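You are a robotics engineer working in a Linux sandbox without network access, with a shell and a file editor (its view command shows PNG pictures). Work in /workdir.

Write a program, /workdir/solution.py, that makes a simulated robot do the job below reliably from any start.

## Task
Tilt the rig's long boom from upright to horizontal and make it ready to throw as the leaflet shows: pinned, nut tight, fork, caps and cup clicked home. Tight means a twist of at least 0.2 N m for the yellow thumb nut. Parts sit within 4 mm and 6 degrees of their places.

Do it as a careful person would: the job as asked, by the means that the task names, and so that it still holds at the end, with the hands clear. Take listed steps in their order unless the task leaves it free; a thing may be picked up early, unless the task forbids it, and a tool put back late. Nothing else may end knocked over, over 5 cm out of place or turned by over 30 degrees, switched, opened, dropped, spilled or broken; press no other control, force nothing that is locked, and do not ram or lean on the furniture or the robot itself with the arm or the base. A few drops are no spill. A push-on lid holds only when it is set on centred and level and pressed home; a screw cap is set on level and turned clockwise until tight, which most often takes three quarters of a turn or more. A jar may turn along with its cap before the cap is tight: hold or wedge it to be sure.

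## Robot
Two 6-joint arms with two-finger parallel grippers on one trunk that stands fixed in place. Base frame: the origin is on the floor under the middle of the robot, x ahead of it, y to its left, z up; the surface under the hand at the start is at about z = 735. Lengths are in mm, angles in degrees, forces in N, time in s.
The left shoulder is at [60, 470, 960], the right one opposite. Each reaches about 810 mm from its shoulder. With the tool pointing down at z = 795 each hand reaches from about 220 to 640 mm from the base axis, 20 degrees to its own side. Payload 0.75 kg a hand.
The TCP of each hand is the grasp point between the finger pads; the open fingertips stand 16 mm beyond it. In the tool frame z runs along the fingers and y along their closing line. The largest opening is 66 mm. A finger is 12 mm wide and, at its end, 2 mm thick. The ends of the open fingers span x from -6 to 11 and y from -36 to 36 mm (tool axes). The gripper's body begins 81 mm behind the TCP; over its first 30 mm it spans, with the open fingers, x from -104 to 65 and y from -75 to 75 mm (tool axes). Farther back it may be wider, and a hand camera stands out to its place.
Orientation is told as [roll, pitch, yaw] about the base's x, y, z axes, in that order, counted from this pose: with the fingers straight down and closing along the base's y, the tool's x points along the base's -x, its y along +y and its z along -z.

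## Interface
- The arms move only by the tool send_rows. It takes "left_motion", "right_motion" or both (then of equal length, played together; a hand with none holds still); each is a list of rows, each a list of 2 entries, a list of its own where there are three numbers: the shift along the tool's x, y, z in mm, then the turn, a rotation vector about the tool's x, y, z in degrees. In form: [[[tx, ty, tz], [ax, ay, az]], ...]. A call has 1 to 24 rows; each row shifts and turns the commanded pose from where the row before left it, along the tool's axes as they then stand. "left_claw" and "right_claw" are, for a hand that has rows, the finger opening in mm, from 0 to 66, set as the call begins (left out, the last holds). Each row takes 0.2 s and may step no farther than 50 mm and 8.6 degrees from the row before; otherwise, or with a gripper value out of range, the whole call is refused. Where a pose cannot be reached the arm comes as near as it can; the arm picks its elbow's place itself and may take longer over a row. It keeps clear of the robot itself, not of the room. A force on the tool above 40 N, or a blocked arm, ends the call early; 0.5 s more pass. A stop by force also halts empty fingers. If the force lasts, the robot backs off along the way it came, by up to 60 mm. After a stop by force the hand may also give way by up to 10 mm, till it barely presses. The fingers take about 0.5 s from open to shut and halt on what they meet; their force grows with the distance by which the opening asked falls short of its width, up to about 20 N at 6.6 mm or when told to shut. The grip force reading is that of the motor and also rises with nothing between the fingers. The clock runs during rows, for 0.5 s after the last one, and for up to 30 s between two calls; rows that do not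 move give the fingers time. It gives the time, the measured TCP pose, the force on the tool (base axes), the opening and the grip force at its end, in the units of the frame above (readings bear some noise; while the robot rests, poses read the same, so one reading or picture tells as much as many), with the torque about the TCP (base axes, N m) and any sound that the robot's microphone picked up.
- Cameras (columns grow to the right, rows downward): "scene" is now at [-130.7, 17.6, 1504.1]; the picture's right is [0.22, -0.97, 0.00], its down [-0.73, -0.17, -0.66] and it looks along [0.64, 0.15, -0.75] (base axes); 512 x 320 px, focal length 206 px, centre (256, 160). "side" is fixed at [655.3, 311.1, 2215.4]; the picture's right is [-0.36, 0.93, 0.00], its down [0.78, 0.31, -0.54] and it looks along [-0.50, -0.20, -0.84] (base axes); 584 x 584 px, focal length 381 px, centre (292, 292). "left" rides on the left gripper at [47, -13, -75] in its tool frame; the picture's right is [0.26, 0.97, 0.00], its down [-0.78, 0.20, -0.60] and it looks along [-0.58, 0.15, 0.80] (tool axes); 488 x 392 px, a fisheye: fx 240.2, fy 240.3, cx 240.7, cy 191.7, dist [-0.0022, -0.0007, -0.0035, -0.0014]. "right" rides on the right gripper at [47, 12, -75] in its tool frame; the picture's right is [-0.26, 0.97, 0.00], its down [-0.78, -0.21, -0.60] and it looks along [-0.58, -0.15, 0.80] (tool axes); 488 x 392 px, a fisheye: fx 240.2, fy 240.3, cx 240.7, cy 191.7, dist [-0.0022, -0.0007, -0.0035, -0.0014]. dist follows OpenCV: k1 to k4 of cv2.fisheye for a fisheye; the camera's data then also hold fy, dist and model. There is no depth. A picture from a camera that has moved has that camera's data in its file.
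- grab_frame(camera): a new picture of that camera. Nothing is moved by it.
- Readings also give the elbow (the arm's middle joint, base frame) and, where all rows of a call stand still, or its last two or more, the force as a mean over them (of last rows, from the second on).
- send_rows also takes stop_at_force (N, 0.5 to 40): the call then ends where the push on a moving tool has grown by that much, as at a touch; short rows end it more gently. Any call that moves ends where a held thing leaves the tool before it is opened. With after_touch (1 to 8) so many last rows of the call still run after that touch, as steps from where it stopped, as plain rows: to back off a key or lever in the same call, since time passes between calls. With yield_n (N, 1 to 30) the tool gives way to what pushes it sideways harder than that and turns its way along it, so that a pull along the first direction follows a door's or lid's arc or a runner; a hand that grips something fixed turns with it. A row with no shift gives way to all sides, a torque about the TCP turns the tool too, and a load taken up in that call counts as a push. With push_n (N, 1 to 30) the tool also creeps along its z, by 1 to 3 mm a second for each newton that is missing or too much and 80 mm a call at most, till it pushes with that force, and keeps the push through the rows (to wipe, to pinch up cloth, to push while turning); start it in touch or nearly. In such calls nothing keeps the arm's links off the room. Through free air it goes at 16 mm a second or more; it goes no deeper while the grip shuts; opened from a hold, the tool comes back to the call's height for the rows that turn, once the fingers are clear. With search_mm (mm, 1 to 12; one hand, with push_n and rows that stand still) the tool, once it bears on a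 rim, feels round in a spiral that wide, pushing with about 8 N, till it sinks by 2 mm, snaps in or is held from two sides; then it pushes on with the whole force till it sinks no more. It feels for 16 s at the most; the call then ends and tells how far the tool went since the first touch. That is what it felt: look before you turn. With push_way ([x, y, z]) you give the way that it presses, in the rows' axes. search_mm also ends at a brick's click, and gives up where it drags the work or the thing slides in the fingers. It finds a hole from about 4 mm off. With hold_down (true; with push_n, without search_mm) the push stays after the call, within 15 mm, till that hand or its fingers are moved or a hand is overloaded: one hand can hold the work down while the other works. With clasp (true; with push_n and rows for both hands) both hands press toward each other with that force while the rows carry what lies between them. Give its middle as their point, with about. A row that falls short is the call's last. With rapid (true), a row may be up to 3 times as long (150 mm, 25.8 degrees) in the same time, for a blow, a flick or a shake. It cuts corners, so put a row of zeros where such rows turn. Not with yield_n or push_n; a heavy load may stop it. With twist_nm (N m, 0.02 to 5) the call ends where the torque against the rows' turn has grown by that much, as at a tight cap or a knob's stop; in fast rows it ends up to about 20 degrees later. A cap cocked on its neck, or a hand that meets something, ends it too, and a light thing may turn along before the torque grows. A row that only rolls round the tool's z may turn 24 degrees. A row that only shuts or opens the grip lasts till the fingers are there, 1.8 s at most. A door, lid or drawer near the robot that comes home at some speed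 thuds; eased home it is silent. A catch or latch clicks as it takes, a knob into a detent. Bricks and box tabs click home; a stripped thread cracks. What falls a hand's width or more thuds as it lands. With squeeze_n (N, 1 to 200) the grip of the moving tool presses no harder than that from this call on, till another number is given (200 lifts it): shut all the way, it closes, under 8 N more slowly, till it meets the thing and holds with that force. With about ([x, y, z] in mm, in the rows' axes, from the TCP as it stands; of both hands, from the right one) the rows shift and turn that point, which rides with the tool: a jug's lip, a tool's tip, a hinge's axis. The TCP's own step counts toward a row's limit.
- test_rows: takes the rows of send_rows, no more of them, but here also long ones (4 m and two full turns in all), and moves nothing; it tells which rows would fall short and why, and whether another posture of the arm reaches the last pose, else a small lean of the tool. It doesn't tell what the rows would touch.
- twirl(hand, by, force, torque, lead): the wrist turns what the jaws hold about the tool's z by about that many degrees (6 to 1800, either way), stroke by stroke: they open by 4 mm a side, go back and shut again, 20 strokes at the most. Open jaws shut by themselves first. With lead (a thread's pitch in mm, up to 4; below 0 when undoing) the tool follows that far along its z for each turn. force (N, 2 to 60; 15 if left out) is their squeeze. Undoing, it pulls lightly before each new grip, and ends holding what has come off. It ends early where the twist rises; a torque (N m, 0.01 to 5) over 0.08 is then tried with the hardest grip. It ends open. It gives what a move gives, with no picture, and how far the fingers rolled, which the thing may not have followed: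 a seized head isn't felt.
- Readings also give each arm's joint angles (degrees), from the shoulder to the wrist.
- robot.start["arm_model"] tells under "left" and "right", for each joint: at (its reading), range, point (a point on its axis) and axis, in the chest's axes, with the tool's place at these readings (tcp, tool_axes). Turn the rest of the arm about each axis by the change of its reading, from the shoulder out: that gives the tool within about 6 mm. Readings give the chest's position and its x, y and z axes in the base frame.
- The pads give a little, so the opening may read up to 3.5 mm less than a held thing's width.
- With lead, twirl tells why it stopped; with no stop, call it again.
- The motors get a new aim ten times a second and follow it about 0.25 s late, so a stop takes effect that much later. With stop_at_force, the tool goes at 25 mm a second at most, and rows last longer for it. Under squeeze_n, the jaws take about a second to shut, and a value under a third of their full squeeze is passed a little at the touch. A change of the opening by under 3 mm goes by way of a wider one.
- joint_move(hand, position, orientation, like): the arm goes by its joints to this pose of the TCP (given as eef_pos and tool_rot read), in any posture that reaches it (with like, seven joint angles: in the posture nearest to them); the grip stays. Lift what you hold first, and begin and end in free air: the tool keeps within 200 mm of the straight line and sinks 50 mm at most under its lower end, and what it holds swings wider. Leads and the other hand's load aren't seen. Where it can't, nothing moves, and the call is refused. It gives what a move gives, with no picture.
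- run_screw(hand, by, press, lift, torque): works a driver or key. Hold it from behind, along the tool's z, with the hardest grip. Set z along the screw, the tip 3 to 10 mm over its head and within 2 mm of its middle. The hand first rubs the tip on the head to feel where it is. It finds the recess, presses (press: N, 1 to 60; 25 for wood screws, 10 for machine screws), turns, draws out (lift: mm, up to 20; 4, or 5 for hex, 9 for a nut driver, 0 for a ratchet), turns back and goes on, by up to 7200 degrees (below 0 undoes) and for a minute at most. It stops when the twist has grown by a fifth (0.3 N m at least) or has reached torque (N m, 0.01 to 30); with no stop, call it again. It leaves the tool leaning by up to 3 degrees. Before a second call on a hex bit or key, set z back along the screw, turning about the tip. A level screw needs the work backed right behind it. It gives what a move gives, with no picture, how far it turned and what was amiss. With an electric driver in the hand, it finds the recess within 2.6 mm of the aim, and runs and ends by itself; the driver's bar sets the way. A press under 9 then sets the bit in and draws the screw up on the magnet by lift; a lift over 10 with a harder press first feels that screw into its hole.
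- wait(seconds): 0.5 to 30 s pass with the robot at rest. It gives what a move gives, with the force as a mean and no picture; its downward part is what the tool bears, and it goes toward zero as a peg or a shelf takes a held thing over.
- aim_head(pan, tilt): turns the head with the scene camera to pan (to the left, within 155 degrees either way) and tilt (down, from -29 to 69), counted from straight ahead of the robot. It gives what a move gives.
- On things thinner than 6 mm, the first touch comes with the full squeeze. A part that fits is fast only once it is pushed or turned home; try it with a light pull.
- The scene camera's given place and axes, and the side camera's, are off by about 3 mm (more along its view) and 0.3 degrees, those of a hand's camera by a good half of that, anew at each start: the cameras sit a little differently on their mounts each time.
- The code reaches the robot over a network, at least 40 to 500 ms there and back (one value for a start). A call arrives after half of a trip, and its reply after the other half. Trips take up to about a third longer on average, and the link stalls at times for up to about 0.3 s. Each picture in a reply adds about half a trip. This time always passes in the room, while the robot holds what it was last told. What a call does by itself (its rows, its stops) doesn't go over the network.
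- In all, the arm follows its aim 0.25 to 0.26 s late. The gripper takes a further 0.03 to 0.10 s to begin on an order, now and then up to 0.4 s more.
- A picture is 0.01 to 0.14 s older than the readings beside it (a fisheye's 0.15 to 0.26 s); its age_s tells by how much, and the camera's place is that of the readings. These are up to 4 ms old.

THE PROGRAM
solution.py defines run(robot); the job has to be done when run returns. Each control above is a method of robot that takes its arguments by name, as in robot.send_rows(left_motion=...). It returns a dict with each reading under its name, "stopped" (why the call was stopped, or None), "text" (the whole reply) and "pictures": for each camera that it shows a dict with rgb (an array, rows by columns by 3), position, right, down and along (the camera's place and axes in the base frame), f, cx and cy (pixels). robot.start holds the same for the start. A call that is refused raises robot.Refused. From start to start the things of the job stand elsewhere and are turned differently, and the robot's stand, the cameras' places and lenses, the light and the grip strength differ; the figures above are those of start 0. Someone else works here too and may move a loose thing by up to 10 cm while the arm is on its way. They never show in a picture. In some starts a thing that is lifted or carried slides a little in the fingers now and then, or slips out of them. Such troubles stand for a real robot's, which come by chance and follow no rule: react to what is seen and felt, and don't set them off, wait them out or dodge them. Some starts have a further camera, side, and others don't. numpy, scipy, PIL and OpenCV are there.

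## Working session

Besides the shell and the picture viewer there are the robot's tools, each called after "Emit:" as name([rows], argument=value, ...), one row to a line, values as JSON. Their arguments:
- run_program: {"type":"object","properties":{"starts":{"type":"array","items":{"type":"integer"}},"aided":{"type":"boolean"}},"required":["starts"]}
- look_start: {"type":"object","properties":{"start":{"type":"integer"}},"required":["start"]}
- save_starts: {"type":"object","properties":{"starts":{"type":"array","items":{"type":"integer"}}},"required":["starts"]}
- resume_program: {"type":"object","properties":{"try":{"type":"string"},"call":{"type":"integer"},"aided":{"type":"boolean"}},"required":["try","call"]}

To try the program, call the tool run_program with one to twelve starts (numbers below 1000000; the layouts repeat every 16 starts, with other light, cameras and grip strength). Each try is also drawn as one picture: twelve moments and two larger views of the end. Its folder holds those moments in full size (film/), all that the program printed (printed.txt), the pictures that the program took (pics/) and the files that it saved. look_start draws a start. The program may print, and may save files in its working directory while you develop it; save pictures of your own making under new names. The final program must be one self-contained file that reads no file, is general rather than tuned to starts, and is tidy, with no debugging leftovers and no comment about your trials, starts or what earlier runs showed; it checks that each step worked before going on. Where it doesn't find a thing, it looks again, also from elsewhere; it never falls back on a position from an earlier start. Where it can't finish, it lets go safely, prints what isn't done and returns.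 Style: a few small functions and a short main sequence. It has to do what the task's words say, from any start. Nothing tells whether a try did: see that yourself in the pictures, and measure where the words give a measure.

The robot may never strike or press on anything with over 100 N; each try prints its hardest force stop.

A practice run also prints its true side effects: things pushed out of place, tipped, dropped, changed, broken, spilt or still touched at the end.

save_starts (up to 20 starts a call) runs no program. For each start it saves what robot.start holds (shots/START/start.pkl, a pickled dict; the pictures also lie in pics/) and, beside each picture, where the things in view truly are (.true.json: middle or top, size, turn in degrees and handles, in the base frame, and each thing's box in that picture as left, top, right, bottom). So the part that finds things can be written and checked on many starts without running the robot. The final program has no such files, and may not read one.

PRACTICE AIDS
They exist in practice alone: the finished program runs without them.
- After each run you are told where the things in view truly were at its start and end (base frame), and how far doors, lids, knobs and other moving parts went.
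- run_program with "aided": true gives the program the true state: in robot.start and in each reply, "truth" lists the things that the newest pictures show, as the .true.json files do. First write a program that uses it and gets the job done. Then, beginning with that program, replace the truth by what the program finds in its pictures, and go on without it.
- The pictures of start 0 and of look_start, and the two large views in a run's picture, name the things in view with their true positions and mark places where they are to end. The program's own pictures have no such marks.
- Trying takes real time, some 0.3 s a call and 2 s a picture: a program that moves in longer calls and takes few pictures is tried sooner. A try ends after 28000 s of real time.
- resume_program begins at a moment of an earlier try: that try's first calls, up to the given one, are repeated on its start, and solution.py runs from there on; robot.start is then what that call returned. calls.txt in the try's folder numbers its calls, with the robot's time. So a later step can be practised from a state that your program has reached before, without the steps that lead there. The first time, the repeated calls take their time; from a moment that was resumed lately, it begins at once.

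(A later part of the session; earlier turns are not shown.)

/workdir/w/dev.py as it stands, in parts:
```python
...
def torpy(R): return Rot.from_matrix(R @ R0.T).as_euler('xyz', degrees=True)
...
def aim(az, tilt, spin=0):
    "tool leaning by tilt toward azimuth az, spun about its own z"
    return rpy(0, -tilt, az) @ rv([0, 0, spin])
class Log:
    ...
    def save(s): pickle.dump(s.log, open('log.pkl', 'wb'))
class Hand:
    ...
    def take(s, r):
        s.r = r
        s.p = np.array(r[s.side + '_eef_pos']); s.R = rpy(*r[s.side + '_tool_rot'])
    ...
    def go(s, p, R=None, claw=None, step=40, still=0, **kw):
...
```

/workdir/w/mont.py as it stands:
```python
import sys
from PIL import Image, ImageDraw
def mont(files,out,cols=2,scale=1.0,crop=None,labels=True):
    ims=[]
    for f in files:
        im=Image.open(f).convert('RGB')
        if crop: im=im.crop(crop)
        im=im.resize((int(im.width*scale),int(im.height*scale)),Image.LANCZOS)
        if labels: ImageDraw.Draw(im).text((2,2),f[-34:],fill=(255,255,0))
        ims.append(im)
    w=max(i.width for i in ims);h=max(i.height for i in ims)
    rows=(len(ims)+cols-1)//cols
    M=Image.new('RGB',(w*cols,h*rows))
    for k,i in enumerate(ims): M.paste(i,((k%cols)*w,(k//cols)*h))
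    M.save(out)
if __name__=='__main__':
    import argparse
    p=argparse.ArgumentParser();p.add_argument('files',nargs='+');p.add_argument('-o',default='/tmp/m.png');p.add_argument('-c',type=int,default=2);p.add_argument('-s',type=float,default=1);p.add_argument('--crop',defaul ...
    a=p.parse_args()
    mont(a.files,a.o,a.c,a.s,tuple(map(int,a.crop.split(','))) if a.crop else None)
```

```bash
cd /workdir; cat runs/004_start0/printed.txt | tr -s ' '
```

```text
left go [470. 250. 900.] [ 0. -20. -30.] -> [-1.3 -2.5 3.4] [-0.11 0.18 0.03] F [3.7, -1.9, 2.8] o 66.0 None t 1.8 w1.7 []
go t 1.8 p [468.7 247.5 903.4] e [-1.3 -2.5 3.4] qe [ 0.32 -0.26 -0.38 0.06 0.74 0.36] tau [-0.03 -1.34 -2.11 -0.03 -0.77 -0.03]
wait t 2.9 p [469. 247.8 903. ] e [-1. -2.2 3. ] qe [ 0.26 -0.29 -0.19 0.11 0.38 0.26] tau [ 0.07 -0.92 -1.57 0.04 -0.53 0.02]
wait t 4.0 p [468.7 247.7 902.8] e [-1.3 -2.3 2.8] qe [ 0.3 -0.26 -0.21 0.09 0.48 0.31] tau [-0.31 -1.09 -1.88 -0.11 -0.7 -0.01]
wait t 5.7 p [468.5 248. 902.4] e [-1.5 -2. 2.4] qe [ 0.27 -0.28 -0.1 0.1 0.38 0.28] tau [-0.04 -0.94 -1.6 -0.04 -0.59 -0.02]
wait t 8.3 p [468.2 248.3 901.8] e [-1.8 -1.7 1.8] qe [ 0.26 -0.25 -0.04 0.11 0.39 0.26] tau [ 0.61 -0.59 -0.88 0.17 -0.26 0.01]
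wait t 12.9 p [468.2 248.7 901.4] e [-1.8 -1.3 1.4] qe [ 0.21 -0.24 0.03 0.13 0.31 0.19] tau [ 0.09 -0.14 0.15 -0.02 0.23 -0.03]
step[0, 0, -2] t 13.7 p [468.7 248.4 901.5] e [-1.3 -1.6 3.5] qe [ 0.19 -0.42 -0.1 0.2 0.43 0.03] tau [-0.11 -1. -0.7 -0.01 0.04 0.01]
step[0, 0, -2] t 14.5 p [469.5 248.1 901.8] e [-0.5 -1.9 5.8] qe [ 0.17 -0.63 -0.21 0.23 0.45 -0. ] tau [-0.04 -1.76 -1.47 0.02 -0.23 0.01]
step[0, 0, -2] t 15.3 p [470.2 247.7 900.6] e [ 0.2 -2.3 6.6] qe [ 0.17 -0.62 -0.38 0.23 0.5 -0. ] tau [ 0.47 -1.52 -1.76 0.12 -0.49 -0.01]
step[0, 0, -2] t 16.1 p [470.5 247.6 898.5] e [ 0.5 -2.4 6.5] qe [ 0.16 -0.6 -0.35 0.25 0.36 -0.03] tau [ 0.4 -1.43 -1.33 0.04 -0.25 -0.05]
step[0, 0, -2] t 16.9 p [470.8 247.6 897.1] e [ 0.8 -2.4 7.1] qe [ 0.14 -0.62 -0.46 0.26 0.49 -0.05] tau [-0.25 -1.81 -1.9 -0.08 -0.51 -0.02]
step[0, 0, -2] t 17.8 p [470.2 247.9 896. ] e [ 0.2 -2.1 8. ] qe [ 0.14 -0.82 -0.35 0.25 0.58 -0.05] tau [ 0.54 -0.85 -1.13 0.11 -0.27 -0.02]
step[0, 0, -2] t 18.6 p [470.6 247.7 892.8] e [ 0.6 -2.3 6.8] qe [ 0.14 -0.64 -0.36 0.26 0.41 -0.06] tau [ 0.42 -1.76 -1.65 0.08 -0.33 -0.05]
step[0, 0, -2] t 19.4 p [470.9 247.7 890.9] e [ 0.9 -2.3 6.9] qe [ 0.12 -0.57 -0.52 0.26 0.6 -0.08] tau [ 0.48 -1.19 -1.37 0.12 -0.32 -0.01]
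step[0, 0, 2] t 20.2 p [470.8 247.8 890.7] e [ 0.8 -2.2 4.7] qe [ 0.12 -0.38 -0.33 0.28 0.22 -0.1 ] tau [ 0.13 -0.78 -0.34 -0.07 -0.05 -0.06]
step[0, 0, 2] t 21.0 p [470.5 248.1 890.4] e [ 0.5 -1.9 2.4] qe [ 0.1 -0.18 -0.15 0.29 -0.06 -0.13] tau [ 0.47 -0.2 0.4 0.09 0.16 -0.01]
step[0, 0, 2] t 21.8 p [469.6 248.6 890.1] e [-0.4 -1.4 0.1] qe [ 0.1 0.04 -0.09 0.26 0.05 -0.1 ] tau [ 0.01 0.47 0.88 -0.03 0.21 -0.01]
step[0, 0, 2] t 22.7 p [468.5 249.1 889.7] e [-1.5 -0.9 -2.3] qe [ 0.07 0.21 0.12 0.42 -0.01 -0.26] tau [ 0.48 0.17 0.09 0.12 -0.13 0. ]
step[0, 0, 2] t 23.6 p [468.2 249.3 889.6] e [-1.8 -0.7 -4.4] qe [ 0.07 0.39 0.27 0.42 -0.25 -0.27] tau [-0.08 0.78 0.75 -0.05 0.06 -0. ]
step[0, 0, 2] t 24.4 p [467.7 249.9 889.3] e [-2.3 -0.1 -6.7] qe [ 0.03 0.62 0.36 0.42 -0.26 -0.31] tau [-0.03 1.27 0.85 -0.02 -0.02 -0. ]
step[0, 0, 2] t 25.2 p [466.6 250.2 889.4] e [-3.4 0.2 -8.6] qe [ 0.07 0.74 0.51 0.38 -0.24 -0.24] tau [-0.05 1.35 1.39 -0.03 0.32 0. ]
step[0, 0, 2] t 26.0 p [466.4 250.4 890.1] e [-3.6 0.4 -9.9] qe [ 0.01 0.9 0.5 0.55 -0.18 -0.42] tau [ 0.1 1.7 2.01 -0.01 0.59 0.01]
step[0, 0, 2] t 26.8 p [466.3 250.6 890.6] e [ -3.7 0.6 -11.4] qe [-0. 1.09 0.49 0.54 -0.16 -0.43] tau [-0.12 2.56 2.32 -0.04 0.53 0.01]
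step[0, 0, 2] t 27.6 p [465.9 250.7 890.9] e [ -4.1 0.7 -13.1] qe [ 0.01 1.26 0.55 0.52 -0.19 -0.4 ] tau [ 0.18 2.21 1.61 0.03 0.16 -0.01]
step[0, 0, 2] t 28.4 p [466.8 250.3 892.7] e [ -3.2 0.3 -13.3] qe [ 0. 1.43 0.33 0.52 -0.15 -0.4 ] tau [-0.37 2.45 2.15 -0.15 0.46 -0.04]
step[0, 0, 2] t 29.3 p [466.8 250.5 893.4] e [ -3.2 0.5 -14.6] qe [-0.02 1.53 0.47 0.53 -0.38 -0.44] tau [ 0.3 2.21 1.67 0.07 0.19 -0.02]
wait t 30.4 p [466.6 250.5 894.5] e [ -3.4 0.5 -13.5] qe [-0.01 1.4 0.43 0.52 -0.21 -0.42] tau [-0.26 1.81 1.25 -0.08 0.07 -0.01]
wait t 33.0 p [467. 250. 895.6] e [ -3. 0. -12.4] qe [ 0.03 1.3 0.38 0.52 -0.26 -0.38] tau [ 0.03 1.51 0.62 0.03 -0.2 0.01]
step[0, 1, 0] t 33.8 p [467.1 250. 895.9] e [ -2.9 -1. -12.1] qe [ 0.15 1.37 0.22 0.46 -0.17 -0.22] tau [-0.26 1.78 1.32 -0.07 0.12 0.02]
step[0, 1, 0] t 34.6 p [467.7 250.5 896.4] e [ -2.3 -1.5 -11.6] qe [ 0.17 1.45 -0.01 0.44 -0.02 -0.18] tau [ 0.58 1.23 -0.32 0.14 -0.72 -0.02]
step[0, 1, 0] t 35.4 p [468.3 251.4 896.6] e [ -1.7 -1.6 -11.4] qe [ 0.14 1.48 -0.08 0.45 -0.08 -0.22] tau [ 0.18 0.92 -0.59 0.03 -0.68 -0.02]
step[0, 1, 0] t 36.2 p [469.1 252.8 898.7] e [-0.9 -1.2 -9.3] qe [ 0.04 1.29 -0.19 0.51 0.03 -0.36] tau [ 0.3 0.51 -1.92 0.08 -1.35 -0.02]
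step[0, 1, 0] t 37.1 p [469.5 253.5 899.4] e [-0.5 -1.5 -8.6] qe [ 0.05 1.26 -0.28 0.51 0.04 -0.35] tau [ 0.47 0.05 -2.52 0.14 -1.55 -0.01]
step[0, 1, 0] t 37.9 p [470. 254.4 899.5] e [ 0. -1.6 -8.5] qe [ 0.08 1.33 -0.4 0.34 0.09 -0.19] tau [ 0.28 0.1 -2.33 0.07 -1.54 -0.01]
step[0, -1, 0] t 38.7 p [469.8 254.6 899.5] e [-0.2 -0.4 -8.5] qe [-0.06 1.21 -0.22 0.41 0.03 -0.38] tau [ 0.34 0.45 -1.76 0.07 -1.22 -0.04]
step[0, -1, 0] t 39.5 p [469.5 254.2 899.6] e [-0.5 0.2 -8.4] qe [-0.14 1.11 -0.1 0.5 0.01 -0.33] tau [ 0.09 0.25 -1.97 0.05 -1.26 -0.01]
step[0, -1, 0] t 40.3 p [469.1 253.7 899.7] e [-0.9 0.7 -8.3] qe [-0.18 1. 0.04 0.53 -0.02 -0.38] tau [ 0.01 0.81 -0.41 0.07 -0.53 0.04]
step[0, -1, 0] t 41.1 p [469. 253.5 899.9] e [-1. 1.5 -8.1] qe [-0.27 0.91 0.14 0.57 -0.03 -0.51] tau [-0.32 0.76 0.25 -0.07 -0.18 -0.02]
step[0, -1, 0] t 41.9 p [468.4 252.3 900.1] e [-1.6 1.3 -7.9] qe [-0.22 0.82 0.23 0.6 -0.03 -0.58] tau [-0.33 1.15 0.83 -0.05 0.03 0.03]
step[0, -1, 0] t 42.8 p [468. 251.4 900.3] e [-2. 1.4 -7.7] qe [-0.21 0.69 0.41 0.61 -0.17 -0.57] tau [-0.05 1.66 1.86 -0.02 0.52 0. ]
step[0, -1, 0] t 43.6 p [467.4 249.9 900.5] e [-2.6 0.9 -7.5] qe [-0.11 0.62 0.46 0.56 -0.17 -0.44] tau [-0.27 1.49 2.22 -0.09 0.83 0. ]
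step[0, -1, 0] t 44.4 p [467.6 249.6 900.9] e [-2.4 1.6 -7.1] qe [-0.21 0.56 0.47 0.61 -0.11 -0.57] tau [-0.33 1.49 2.07 -0.07 0.66 0.05]
step[0, 0, -40] t 45.4 p [472.7 246.8 878. ] e [ 2.7 -1.2 10. ] qe [-0.17 -0.85 -0.75 0.56 0.91 -0.5 ] tau [ 0.06 -1.36 -1.41 -0. -0.32 -0.01]
wait t 46.5 p [472.6 246.7 876.9] e [ 2.6 -1.3 8.9] qe [-0.15 -0.74 -0.66 0.56 0.72 -0.49] tau [-0.71 -1.2 -1.33 -0.17 -0.3 -0. ]
wait t 48.1 p [472.3 246.8 876.4] e [ 2.3 -1.2 8.4] qe [-0.15 -0.7 -0.64 0.55 0.76 -0.47] tau [-0.04 -1.39 -1.4 -0.04 -0.34 -0.03]
wait t 50.7 p [471.9 247. 875.6] e [ 1.9 -1. 7.6] qe [-0.14 -0.69 -0.48 0.55 0.59 -0.47] tau [ 0.11 -1.23 -0.96 0.02 -0.1 -0.01]
step[0, 0, 40] t 53.3 p [466.2 249.5 894.3] e [ -3.8 1.5 -13.7] qe [-0.09 1.32 0.56 0.52 -0.16 -0.4 ] tau [-0.13 2.54 1.88 -0.01 0.25 0.03]
step[0, 0, 0] t 54.3 p [466.6 249.4 894.8] e [ -3.4 1.4 -13.2] qe [-0.12 1.34 0.42 0.58 -0.04 -0.56] tau [-0.64 2.18 1.64 -0.16 0.21 0.02]
step[0, 0, 0] t 55.4 p [466.9 249.2 895.3] e [ -3.1 1.2 -12.7] qe [-0.12 1.31 0.38 0.58 -0.07 -0.56] tau [-0.38 2.53 1.7 -0.09 0.16 0.02]
step[0, 0, 0] t 56.4 p [467. 249. 896.] e [ -3. 1. -12.] qe [-0.1 1.23 0.37 0.58 -0.08 -0.54] tau [ 0.37 2.15 1.19 0.12 -0.04 -0. ]
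step[0, 0, -40] t 59.0 p [471.9 246.5 876. ] e [ 1.9 -1.5 8. ] qe [-0.08 -0.73 -0.48 0.52 0.52 -0.39] tau [ 0.35 -1.31 -1.45 0.05 -0.33 -0.05]
step[0, 0, 0] t 60.0 p [471.7 246.6 875.6] e [ 1.7 -1.4 7.6] qe [-0.08 -0.73 -0.39 0.52 0.43 -0.39] tau [-0.24 -1.86 -1.68 -0.05 -0.36 -0.01]
step[0, 0, 0] t 61.0 p [471.7 246.7 875.2] e [ 1.7 -1.3 7.2] qe [-0.09 -0.65 -0.45 0.52 0.51 -0.4 ] tau [ 0. -0.94 -0.7 -0.03 -0.03 -0.04]
step[0, 0, 0] t 62.0 p [471.5 246.8 874.9] e [ 1.5 -1.2 6.9] qe [-0.09 -0.66 -0.37 0.53 0.44 -0.41] tau [ 0.04 -1.01 -0.69 0.01 0. -0. ]
```

```bash
cd /workdir; cat > w/cam0.py <<'E'
import numpy as np, json, glob, cv2, pickle
from scipy.spatial.transform import Rotation as Rot
from scipy.optimize import least_squares
from PIL import Image
np.set_printoptions(precision=2, suppress=True, linewidth=160)
def load(run,n):
    f=glob.glob(f'/workdir/runs/{run:03d}_*/pics/{n:03d}_*.json')[0]
    d=json.load(open(f)); d['rgb']=np.array(Image.open(f[:-4]+'png').convert('RGB')); return d
def pose(d): return np.array(d['position'],float),Rot.from_matrix(np.array([d['right'],d['down'],d['along']]).T).as_matrix()
def proj(d,c,R,X):
    P=(np.atleast_2d(X)-c)@R; r=np.hypot(P[:,0],P[:,1]); th=np.arctan2(r,P[:,2]); k=d['dist']
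    td=th*(1+k[0]*th**2+k[1]*th**4+k[2]*th**6+k[3]*th**8)/np.maximum(r,1e-9)
    return np.c_[d['f']*td*P[:,0]+d['cx'],d['fy']*td*P[:,1]+d['cy']]
E
cat > /tmp/a.py <<'E'
import sys; sys.path.insert(0,'/workdir/w')
from cam0 import *
d=load(3,33); c0,R0=pose(d)
def un(p): p=np.array(p,float); return np.array([488,392])-(p/4.5+[40,150])
near=un([(177,822),(219,838),(265,854),(311,870),(360,886),(412,901),(464,915),(518,928),(574,941),(632,952),(691,963),(750,971),(810,978),(869,985),(929,989),(988,991),(1045,993),(1102,992),(1157,991),(1210,989),(1262,986),(1311,981)])
far=un([(1231,750),(1191,750),(1149,748),(1105,747),(1062,745),(1017,742),(971,739),(926,736),(880,732),(833,726),(787,720),(741,714)])
oth=un([(1521,904),(27,926),(1538,765),(361,417),(127,780),(1378,954),(1295,757),(962,773),(1014,776),(1022,838),(962,833),(925,744),(1047,753),(1060,868),(925,866)])
def f(x):
    c=c0+x[:3];R=Rot.from_rotvec(x[3:6],degrees=True).as_matrix()@R0
    p,h,y0,z,ax,sx,s0,s1,sy,sz,a,b,A,B=x[6:]
    N=np.c_[np.full(22,509-h),y0-p*np.arange(22),np.full(22,z)]
    F=np.c_[np.full(12,509+h),y0-p*(21-np.arange(12)),np.full(12,z)]
    O=np.array([[484,-135,747],[434,134,750],[541,-173,735],[509-ax,75,835],[509-sx,s0,z+1.5],[509-sx,s1,z+1.5],[509+sx,s1,z+1.5],
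      [509+a,sy+b,sz],[509+a,sy-b,sz],[509-a,sy-b,sz],[509-a,sy+b,sz],[509+A,sy+B,sz],[509+A,sy-B,sz],[509-A,sy-B,sz],[509-A,sy+B,sz]])
    w=np.ones((len(O),1));w[2]=.2
    return np.r_[(proj(d,c,R,N)-near).ravel(),(proj(d,c,R,F)-far).ravel(),((proj(d,c,R,O)-oth)*w).ravel()]
r=least_squares(f,np.r_[np.zeros(6),10,35,120,743,25,30,130,-110,-20,760,8,5,15,12])
print(r.x[:6]);print(dict(zip('p,h,y0,z,ax,sx,s0,s1,sy,sz,a,b,A,B'.split(','),r.x[6:].round(2))));print(r.fun.round(1))
E
python3 /tmp/a.py
```

```text
[-4.86 -6.69  1.62  1.94 -2.   -2.17]
{'p': np.float64(10.07), 'h': np.float64(33.87), 'y0': np.float64(125.84), 'z': np.float64(742.09), 'ax': np.float64(24.19), 'sx': np.float64(29.92), 's0': np.float64(140.45), 's1': np.float64(-100.0), 'sy': np.float64(-24.94), 'sz': np.float64(756.34), 'a': np.float64(8.17), 'b': np.float64(5.27), 'A': np.float64(15.88), 'B': np.float64(12.03)}
[-0.1  0.1 -0.2 -0.   0.1 -0.1 -0.1 -0.1 -0.  -0.   0.2 -0.  -0.  -0.1 -0.2 -0.2 -0.2 -0.  -0.1 -0.1  0.   0.2 -0.   0.   0.1 -0.  -0.1  0.3  0.1  0.2  0.1
 -0.  -0.1  0.1  0.  -0.1 -0.  -0.1 -0.1 -0.  -0.1  0.  -0.3 -0.1 -0.3  0.  -0.   0.1  0.1 -0.1 -0.1 -0.   0.1 -0.   0.1 -0.1 -0.  -0.1  0.2  0.1  0.3  0.2
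  0.2  0.   0.2 -0.   0.3  0.  -0.1 -0.3 -0.1  0.2  0.3  0.2  0.   0.  -0.   0.1  0.2 -0.1 -0.2  0.2  0.4 -0.1 -0.1 -0.2  0.2  0.1 -0.3 -0.3  0.1  0.1  0.4
  0.1 -0.5 -0.4 -0.2  0.7]
```

```bash
cd /workdir; python3 w/mont.py shots/{1,2,3,4,5,6,7,8,9,10,11,12}/pics/000_left.png -c 4 -s 1 -o /tmp/m.png; python3 w/mont.py shots/{1,2,3,4,5,6,7,8,9,10,11,14}/pics/000_right.png -c 4 -s 1 -o /tmp/m2.png; python3 - <<'E'
import pickle,numpy as np
for s in range(16):
    d=pickle.load(open(f'/workdir/shots/{s}/start.pkl','rb'))
    P=d['pictures']
    print(s,d['left_eef_pos'],d['right_eef_pos'],d['left_tool_rot'],d['head pan, tilt'],P['scene']['position'],P['scene']['f'],P['scene']['rgb'].shape,'side' in P,P['left']['f'],P['left']['rgb'].shape,P['right']['f'])
    from scipy.spatial.transform import Rotation as Rot
    for h in ('left','right'):
        R=Rot.from_euler('xyz',d[h+'_tool_rot'],degrees=True).as_matrix()@np.diag([-1,1,-1])
        if s<5: print('     ',(R.T@(np.array(P[h]['position'])-d[h+'_eef_pos'])).round(1),(R.T@P[h]['along']).round(3),P[h]['dist'],P[h]['cx'],P[h]['cy'])
E
```

```text
0 [332.6, 121.5, 994.6] [337.6, -105.0, 995.4] [0.6, 0.5, 0.0] [13.0, 48.6] [-130.7   17.6 1504.1] 206.3 (320, 512, 3) True 240.2 (392, 488, 3) 240.2
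      [ 47.9 -11.7 -74.3] [-0.577  0.153  0.803] [-0.0022 -0.0007 -0.0035 -0.0014] 240.7 191.7
      [ 47.6  13.  -74.7] [-0.576 -0.152  0.803] [-0.0022 -0.0007 -0.0035 -0.0014] 240.7 191.7
1 [284.0, 59.8, 1068.0] [366.2, -263.6, 1062.1] [0.6, 0.3, 0.0] [-18.5, 59.9] [-143.6  -21.2 1489.7] 192.5 (320, 512, 3) True 240.2 (392, 488, 3) 240.2
      [ 48.3 -12.4 -74.7] [-0.576  0.151  0.803] [-0.0022 -0.0007 -0.0035 -0.0014] 240.7 191.7
      [ 47.8  12.9 -74.8] [-0.576 -0.154  0.803] [-0.0022 -0.0007 -0.0035 -0.0014] 240.7 191.7
2 [341.1, 95.3, 1017.9] [324.5, -141.0, 1030.8] [0.6, 0.5, 0.0] [8.2, 60.5] [-141.6    9.5 1489. ] 213.8 (320, 512, 3) True 240.2 (392, 488, 3) 240.2
      [ 47.8 -13.3 -74.6] [-0.577  0.154  0.802] [-0.0022 -0.0007 -0.0035 -0.0014] 240.7 191.7
      [ 48.2  12.3 -74.8] [-0.578 -0.151  0.802] [-0.0022 -0.0007 -0.0035 -0.0014] 240.7 191.7
3 [406.2, 377.6, 1057.9] [354.8, -0.8, 994.7] [0.2, 0.5, 0.0] [-7.0, 50.1] [-130.7   -9.4 1501.9] 232.1 (320, 512, 3) True 240.2 (392, 488, 3) 240.2
      [ 48.2 -12.1 -74.4] [-0.577  0.153  0.802] [-0.0022 -0.0007 -0.0035 -0.0014] 240.7 191.7
      [ 48.1  12.7 -74.9] [-0.577 -0.152  0.802] [-0.0022 -0.0007 -0.0035 -0.0014] 240.7 191.7
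4 [328.8, 131.6, 1016.6] [317.6, -156.3, 1036.3] [0.6, 0.5, 0.0] [4.4, 51.4] [-131.6    5.7 1500.3] 208.6 (320, 512, 3) True 240.2 (392, 488, 3) 240.2
      [ 48.  -11.9 -74.3] [-0.577  0.152  0.802] [-0.0022 -0.0007 -0.0035 -0.0014] 240.7 191.7
      [ 47.5  13.3 -74.4] [-0.577 -0.154  0.802] [-0.0022 -0.0007 -0.0035 -0.0014] 240.7 191.7
5 [309.9, 172.1, 1113.1] [278.4, -81.5, 1072.8] [0.5, 0.4, -0.1] [7.3, 51.7] [-131.7    9.7 1499.2] 219.0 (320, 512, 3) True 240.2 (392, 488, 3) 240.2
6 [313.0, 166.0, 1046.9] [347.7, -65.4, 994.3] [0.5, 0.5, -0.1] [2.4, 51.8] [-131.8    3.1 1499.7] 198.7 (320, 512, 3) True 240.2 (392, 488, 3) 240.2
7 [324.1, 142.2, 995.1] [329.8, -128.6, 1032.6] [0.5, 0.4, -0.1] [6.7, 52.2] [-132.5    8.8 1499.3] 258.9 (320, 512, 3) True 240.2 (392, 488, 3) 240.2
8 [277.2, 86.2, 1079.1] [313.6, -164.8, 1101.9] [0.6, 0.3, 0.0] [-5.1, 49.9] [-130.2   -6.9 1502.2] 225.5 (320, 512, 3) True 240.2 (392, 488, 3) 240.2
9 [337.7, 106.8, 1026.0] [317.3, -157.1, 1095.3] [0.6, 0.5, -0.1] [13.4, 44.5] [-127.5   19.  1509.7] 231.3 (320, 512, 3) True 240.2 (392, 488, 3) 240.2
10 [293.9, 198.9, 1106.6] [349.9, -49.8, 993.6] [0.5, 0.3, 0.1] [18.2, 53.5] [-137.    23.  1497.6] 257.7 (320, 512, 3) True 240.2 (392, 488, 3) 240.2
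11 [337.9, 334.4, 1081.7] [288.7, 26.5, 993.5] [0.2, 0.4, 0.0] [7.7, 61.1] [-142.2    8.7 1488.3] 218.5 (320, 512, 3) True 240.2 (392, 488, 3) 240.2
12 [323.5, 145.1, 1061.3] [332.5, -121.4, 995.6] [0.4, 0.3, 0.0] [5.7, 48.4] [-128.9    7.7 1504.3] 237.7 (320, 512, 3) True 240.2 (392, 488, 3) 240.2
13 [338.8, 101.5, 994.9] [340.6, -243.3, 1092.5] [0.6, 0.4, 0.0] [-1.1, 63.9] [-1.4490e+02 -1.1000e+00  1.4853e+03] 226.1 (320, 512, 3) True 240.2 (392, 488, 3) 240.2
14 [319.2, 154.8, 1038.1] [325.0, -140.4, 995.6] [0.6, 0.4, 0.0] [5.9, 45.0] [-126.1    8.4 1509.1] 216.5 (320, 512, 3) True 240.2 (392, 488, 3) 240.2
15 [367.8, 199.6, 1042.5] [330.8, -126.4, 1016.3] [0.5, 0.5, 0.0] [-3.9, 47.6] [-128.    -5.3 1505.3] 199.9 (320, 512, 3) True 240.2 (392, 488, 3) 240.2
```

View /tmp/m.png

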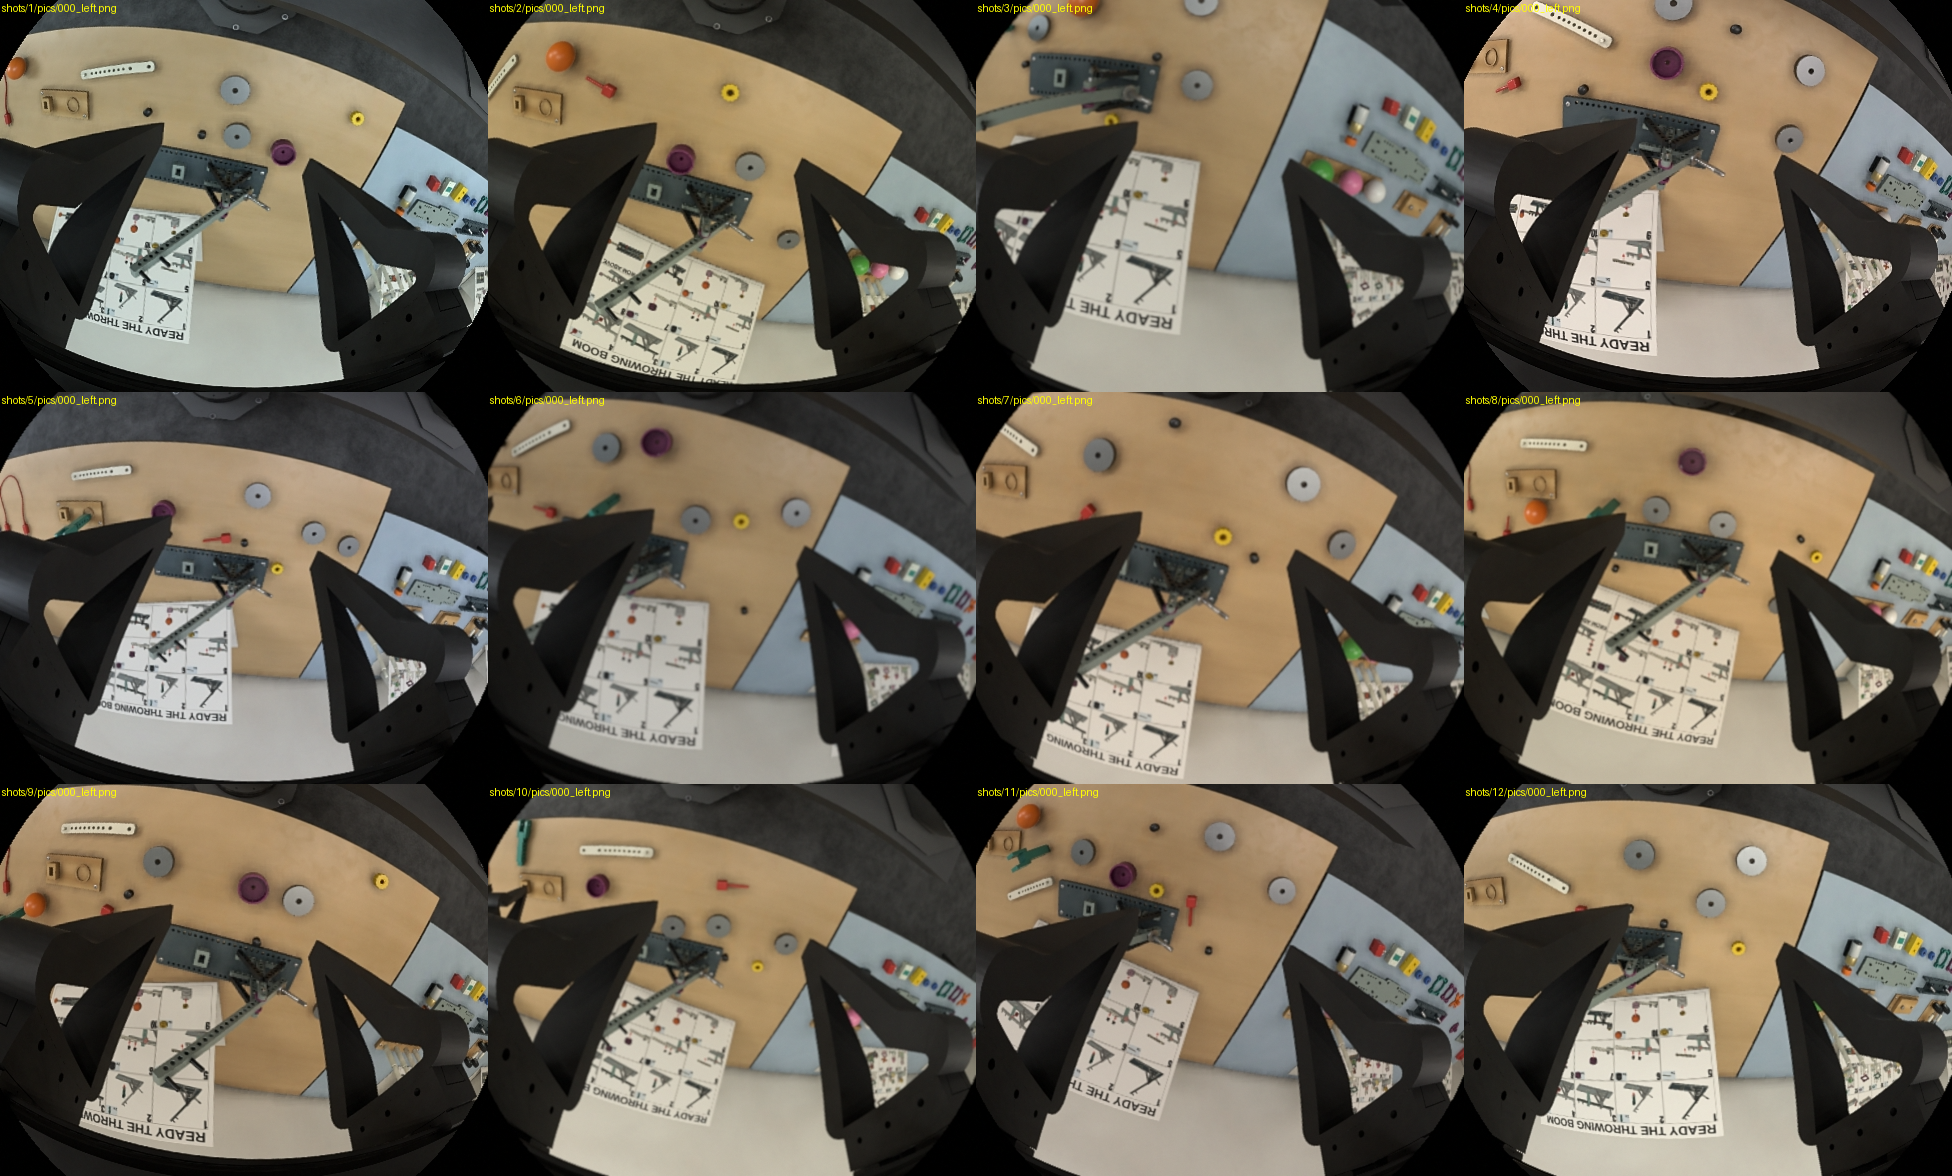

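View /tmp/m2.png

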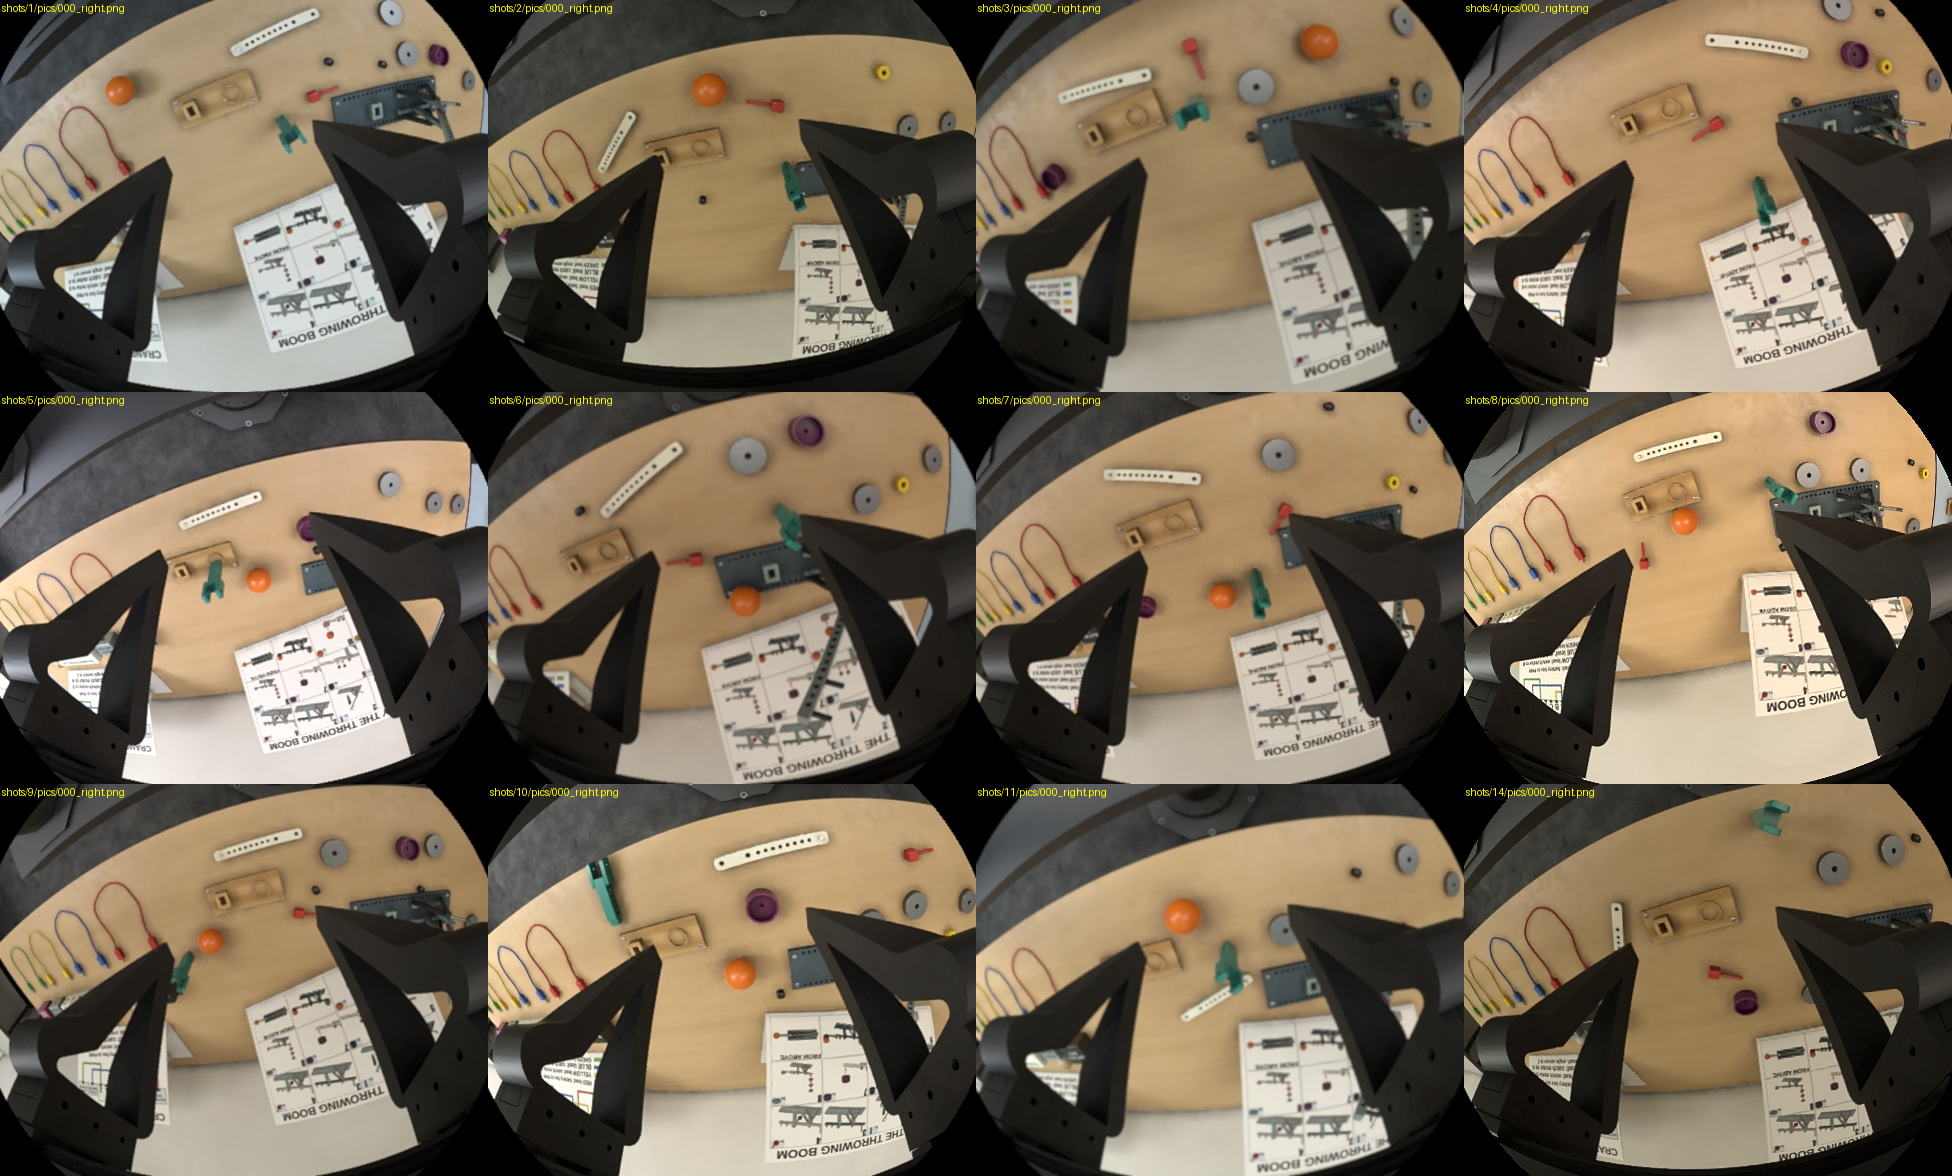

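```bash
cd /workdir; cat > w/k1.py <<'E'
from dev import *
JI=[0,1,3,4,5,6]
def Rz(a): c,s=np.cos(np.radians(a)),np.sin(np.radians(a)); return np.array([[c,-s,0],[s,c,0],[0,0,1.]])
def Ry(a): c,s=np.cos(np.radians(a)),np.sin(np.radians(a)); return np.array([[c,0,s],[0,1.,0],[-s,0,c]])
LO=np.array([-175,-104,14,-175,-105,-175.]);HI=np.array([175,70,178,175,126,175.])
class K:
    def __init__(s,side):
        s.side=side;s.sg=-1 if side=='left' else 1; s.sh=np.array([60,-470.*s.sg,960]); s.S=np.array([s.sg,1,1,s.sg,1,s.sg])
    def fk(s,a):
        R1=Rz(a[0]);R2=R1@Ry(a[1]);R3=R2@Ry(a[2]);R4=R3@Rz(a[3]);R5=R4@Ry(a[4]);R6=R5@Rz(a[5])
        e=s.sh+R2@[59.55,0,300];w=e+R3[:,2]*300;p=w+R6[:,2]*199.7
        return p,R6,np.array([s.sh,s.sh,e,w,w,w]),np.array([R1[:,2],R1[:,1],R1[:,1],R3[:,2],R4[:,1],R6[:,2]])
    def iks(s,p,R):
        w=np.array(p)-R[:,2]*199.7-s.sh;a1=np.degrees(np.arctan2(w[1],w[0]));r=np.hypot(w[0],w[1]);d=np.hypot(r,w[2]);L=np.hypot(59.55,300);o=np.degrees(np.arctan2(59.55,300))
        c=(d*d-L*L-9e4)/(600*L)
        if abs(c)>1:return []
        b=np.arccos(c);a2=np.degrees(np.arctan2(r,w[2])-np.arctan2(300*np.sin(b),L+300*np.cos(b)))-o;a3=np.degrees(b)+o
        M=(Rz(a1)@Ry(a2+a3)).T@R;out=[]
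        for g in (1,-1):
            a=np.r_[a1,a2,a3,np.degrees([np.arctan2(g*M[1,2],g*M[0,2]),g*np.arccos(np.clip(M[2,2],-1,1)),np.arctan2(g*M[2,1],-g*M[2,0])])]
            out.append(a)
        return out
    def ik(s,p,R,near,lim=True):
        c=[a for a in s.iks(p,R) if not lim or (np.all(a>LO+1) and np.all(a<HI-1))]
        return min(c,key=lambda a:np.abs(a-near).sum()) if c else None
    def read(s,r):
        a=np.array(r[s.side+'_joint angles'])[JI]*s.S
        return a
class H2(Hand):
    def __init__(s,robot,side):
        s.k=K(side);Hand.__init__(s,robot,side)
    def jm(s,p,R,near=None):
        a=s.k.ik(p,R,s.k.read(s.r) if near is None else near)
        if a is None: print('unreachable',p);return None
        q=a*s.k.S
        try: r=s.robot.joint_move(hand=s.side,position=list(map(float,p)),orientation=torpy(R).tolist(),like=[q[0],q[1],0,q[2],q[3],q[4],q[5]])
        except s.robot.Refused as e: print('refused',p,a,e);return None
        s.take(r);s.cp,s.cR=np.array(p,float),R
        extra=[l for l in r['text'].split('\n') if not l.startswith(('t:','left_','right_','chest','head','left joints','right joints'))]
        print(s.side,'jm',s.cp,a,'qe',(s.k.read(r)-a).round(1),'pe',s.p-s.cp,'t',r['t'],'w%.1f'%r['wall'],r['stopped'],extra)
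        return r
    def vw(s,target,R,dist,pix=(0,-22)):
        sg=s.k.sg
        c = np.array([47, 12.5 * sg, -75.]); al = np.array([-.58, -.15 * sg, .8]); dn = np.array([-.78, -.205 * sg, -.6]); rt = np.cross(dn, al)
        d = al + np.tan(np.radians(pix[0])) * rt + np.tan(np.radians(pix[1])) * dn; d /= np.linalg.norm(d)
        if s.jm(np.array(target) - R @ (c + d * dist), R) is None: return
        return s.robot.grab_frame(camera=s.side)
E
cat > solution.py <<'E'
import sys; sys.path.insert(0,'/workdir/w')
from k1 import *
def run(robot):
    robot=Log(robot)
    L = H2(robot, 'left'); R = H2(robot, 'right')
    R.jm([330,-330,1000],aim(20,0))
    for t,az,tl,d in [([339,96,750],-50,0,125),([339,96,750],-50,30,125),([366,164,742],-40,0,118),([366,164,742],-20,30,122),([266,173,742],-50,0,118),([266,173,742],-20,30,122),([282,302,742],-30,0,118),([282,302,742],0,30,122)]:
        L.vw(t,aim(az,tl),d)
    L.jm([300,250,960],aim(-30,0))
    for t,az,tl,d in [([459,100,743],0,0,280),([459,100,743],-30,10,300),([459,80,743],0,25,230),([459,100,743],-50,20,330),([459,120,743],20,20,250),([459,160,743],-90,10,300),([459,100,743],-10,-15,330)]:
        L.vw(t,aim(az,tl),d)
    L.jm([300,330,1000],aim(-20,0))
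    for t,az,tl,d in [([409,-181,744],20,0,118),([409,-181,744],70,30,122),([409,-181,744],-20,30,122),([298,-64,744],20,0,150),([320,-10,744],69,25,125),([280,-110,744],0,25,125)]:
        R.vw(t,aim(az,tl),d)
    R.jm([400,-150,950],aim(20,20))
    for t,az,tl,d in [([535,-122,800],-20,30,190),([535,-122,800],20,35,190),([535,-122,800],59,35,190),([535,-122,830],59,15,150),([459,25,750],60,20,200),([459,25,750],20,25,200),([459,60,743],0,10,260),([459,60,743],30,10,330),([459,20,743],90,10,240)]:
        R.vw(t,aim(az,tl),d)
    R.jm([330,-200,950],aim(20,0))
    for o in (40,20,0):
        R.go(R.cp,R.cR,claw=o,still=4); robot.grab_frame(camera='right')
    robot.save()
E
```

```text
(no output)
```

Emit:
run_program(starts=[4])

```text
start 4: the program ran to its end; ended at 77 s after 64 calls; force stops 3, the hardest at 64 N; side effects: none; picture: runs/005_start4/film.png
truly, at the start (base frame, mm): trigger pin middle [409.0, -181.0, 744.0], turned -161.0 degrees; boom extension middle [298.0, -64.0, 744.0], turned 69.0 degrees; throwing ball middle [463.0, -412.0, 761.0], turned 90.0 degrees; counterweight disc middle [253.0, 82.0, 741.0], turned 77.0 degrees; counterweight disc middle [404.0, 321.0, 741.0], turned 114.0 degrees; counterweight disc middle [282.0, 302.0, 741.0], turned 59.0 degrees; fork post middle [535.0, -122.0, 790.0], turned -121.0 degrees; locking cap middle [266.0, 173.0, 742.0], turned -64.0 degrees; locking cap middle [402.0, -25.0, 742.0], turned -158.0 degrees; ball cup middle [339.0, 96.0, 747.0], turned 114.0 degrees; yellow thumb nut middle [366.0, 164.0, 742.0], turned -179.0 degrees; rig boom middle [459.0, 99.0, 875.0], turned to 55.0 degrees (shut -8.0, open 58.0); red plug middle [405.0, -478.0, 742.0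], turned -90.0 degrees
truly, at the end (base frame, mm): trigger pin middle [406.0, -170.0, 744.0], turned -152.0 degrees; boom extension middle [298.0, -64.0, 744.0], turned 69.0 degrees; throwing ball middle [463.0, -412.0, 761.0], turned 90.0 degrees; counterweight disc middle [253.0, 82.0, 741.0], turned 77.0 degrees; counterweight disc middle [404.0, 321.0, 741.0], turned 114.0 degrees; counterweight disc middle [282.0, 302.0, 741.0], turned 59.0 degrees; fork post middle [508.0, -166.0, 744.0], turned -121.0 degrees; locking cap middle [266.0, 173.0, 742.0], turned -64.0 degrees; locking cap middle [402.0, -25.0, 742.0], turned -158.0 degrees; ball cup middle [335.0, 120.0, 747.0], turned 119.0 degrees; yellow thumb nut middle [370.0, 178.0, 742.0], turned -174.0 degrees; rig boom middle [459.0, 81.0, 853.0], turned to 19.4 degrees (shut -8.0, open 58.0); boom leaflet middle [710.0, -55.0, 868.0], turned -77.0 degrees; drive motor middle [401.0, 562.0, 752.0], turned -84.0 degrees; green cargo ball middle [513.0, 528.0, 769.0], turned 90.0 degrees; headlamp middle [332.0, 629.0, 750.0], turned -80.0 degrees
truly, parts that move: rig boom turns from -8 (shut) to 58 (open) degrees: 55 at the start, 8.5 to 55 on the way, 19.4 at the end
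3.6 -175.6  889.3] [ 27.   23.9  97.6  34.4  32.5 -57.1] qe [ 0.2  0.8  0.7 -0.8  0.   0.7] pe [ -5.4  -2.2 -12. ] t 61.1 w1.8 None ['stops so far: 1, the hardest at 46 N']
right jm [ 533.4 -130.8  900.3] [ 33.4  40.6  60.1   7.   65.9 -27.7] qe [-0.1  0.4  1.   0.2 -0.4 -0.3] pe [-2.3 -3.  -9.2] t 63.1 w1.7 None ['stops so far: 1, the hardest at 46 N']
right jm [437.8 -11.9 860.6] [ 49.3  41.3  67.6   4.7  51.4 -13. ] qe [-9.1  0.2 -0.1 -2.2  1.5 -2.3] pe [ 67.6 -72.3  -3.2] t 65.1 w1.9 stopped (right hand): the arm was blocked (hand on something outside); the commanded pose is now the measured one ['stops so far: 2, the hardest at 46 N', 'stopped (right hand): the arm was blocked (hand on something outside); the commanded pose is now the measured one']
right jm [410.1   7.2 856.5] [ 58.9  41.6  69.4 -20.   50.8  49.1] qe [-16.    0.    0.2  10.9   3.9 -42.1] pe [  87.5 -106.2  -12.1] t 67.0 w2.0 stopped (right hand): the force on the tool passed its limit at 64 N (the readings are from after the stop); the commanded pose is now the measured one ['stops so far: 3, the hardest at 64 N', 'stopped (right hand): the force on the tool passed its limit at 64 N (the readings are from after the stop); the commanded pose is now the measured one']
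unreachable [411.7  63.7 913.9]
unreachable [389.1  29.  977.6]
right jm [456.5 -19.1 895.7] [ 46.4  52.8  37.6   6.9  82.4 -44.1] qe [-5.1  1.2  0.2 -3.3 -2.7  6.4] pe [ 51.3 -40.4 -14.1] t 68.9 w1.7 None ['stops so far: 3, the hardest at 64 N']
right jm [ 330. -200.  950.] [ 45.    7.6 101.8   0.   70.6  25. ] qe [ -4.   45.6 -62.7   3.7   8.8 -61.9] pe [178.1 136.1 -67.5] t 70.4 w1.5 stopped (right hand): the force on the tool passed its limit at 51 N (the readings are from after the stop); the commanded pose is now the measured one ['stops so far: 4, the hardest at 64 N', 'stopped (right hand): the force on the tool passed its limit at 51 N (the readings are from after the stop); the commanded pose is now the measured one']
right go [ 330. -200.  950.] [ 0.  0. 20.] -> [178.7 137.6 -67. ] [ 5.8 -7.9 57.7] F [3.5, 2.7, 2.0] o 40.7 None t 72.1 w1.5 ['stops so far: 4, the hardest at 64 N']
right go [508.7 -62.4 883. ] [-2.1 -9.2 78. ] -> [-0.8 -0.2 -0.4] [-0.2 -0.1 -0. ] F [-9.3, -7.7, -0.4] o 20.3 None t 74.4 w1.6 ['stops so far: 4, the hardest at 64 N']
right go [508.7 -62.4 883. ] [-2.1 -9.2 78. ] -> [-0.9  0.2 -0.3] [-0.2 -0.1 -0. ] F [-3.8, -4.7, -0.4] o 0.0 None t 76.7 w1.7 ['stops so far: 4, the hardest at 64 N']
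```

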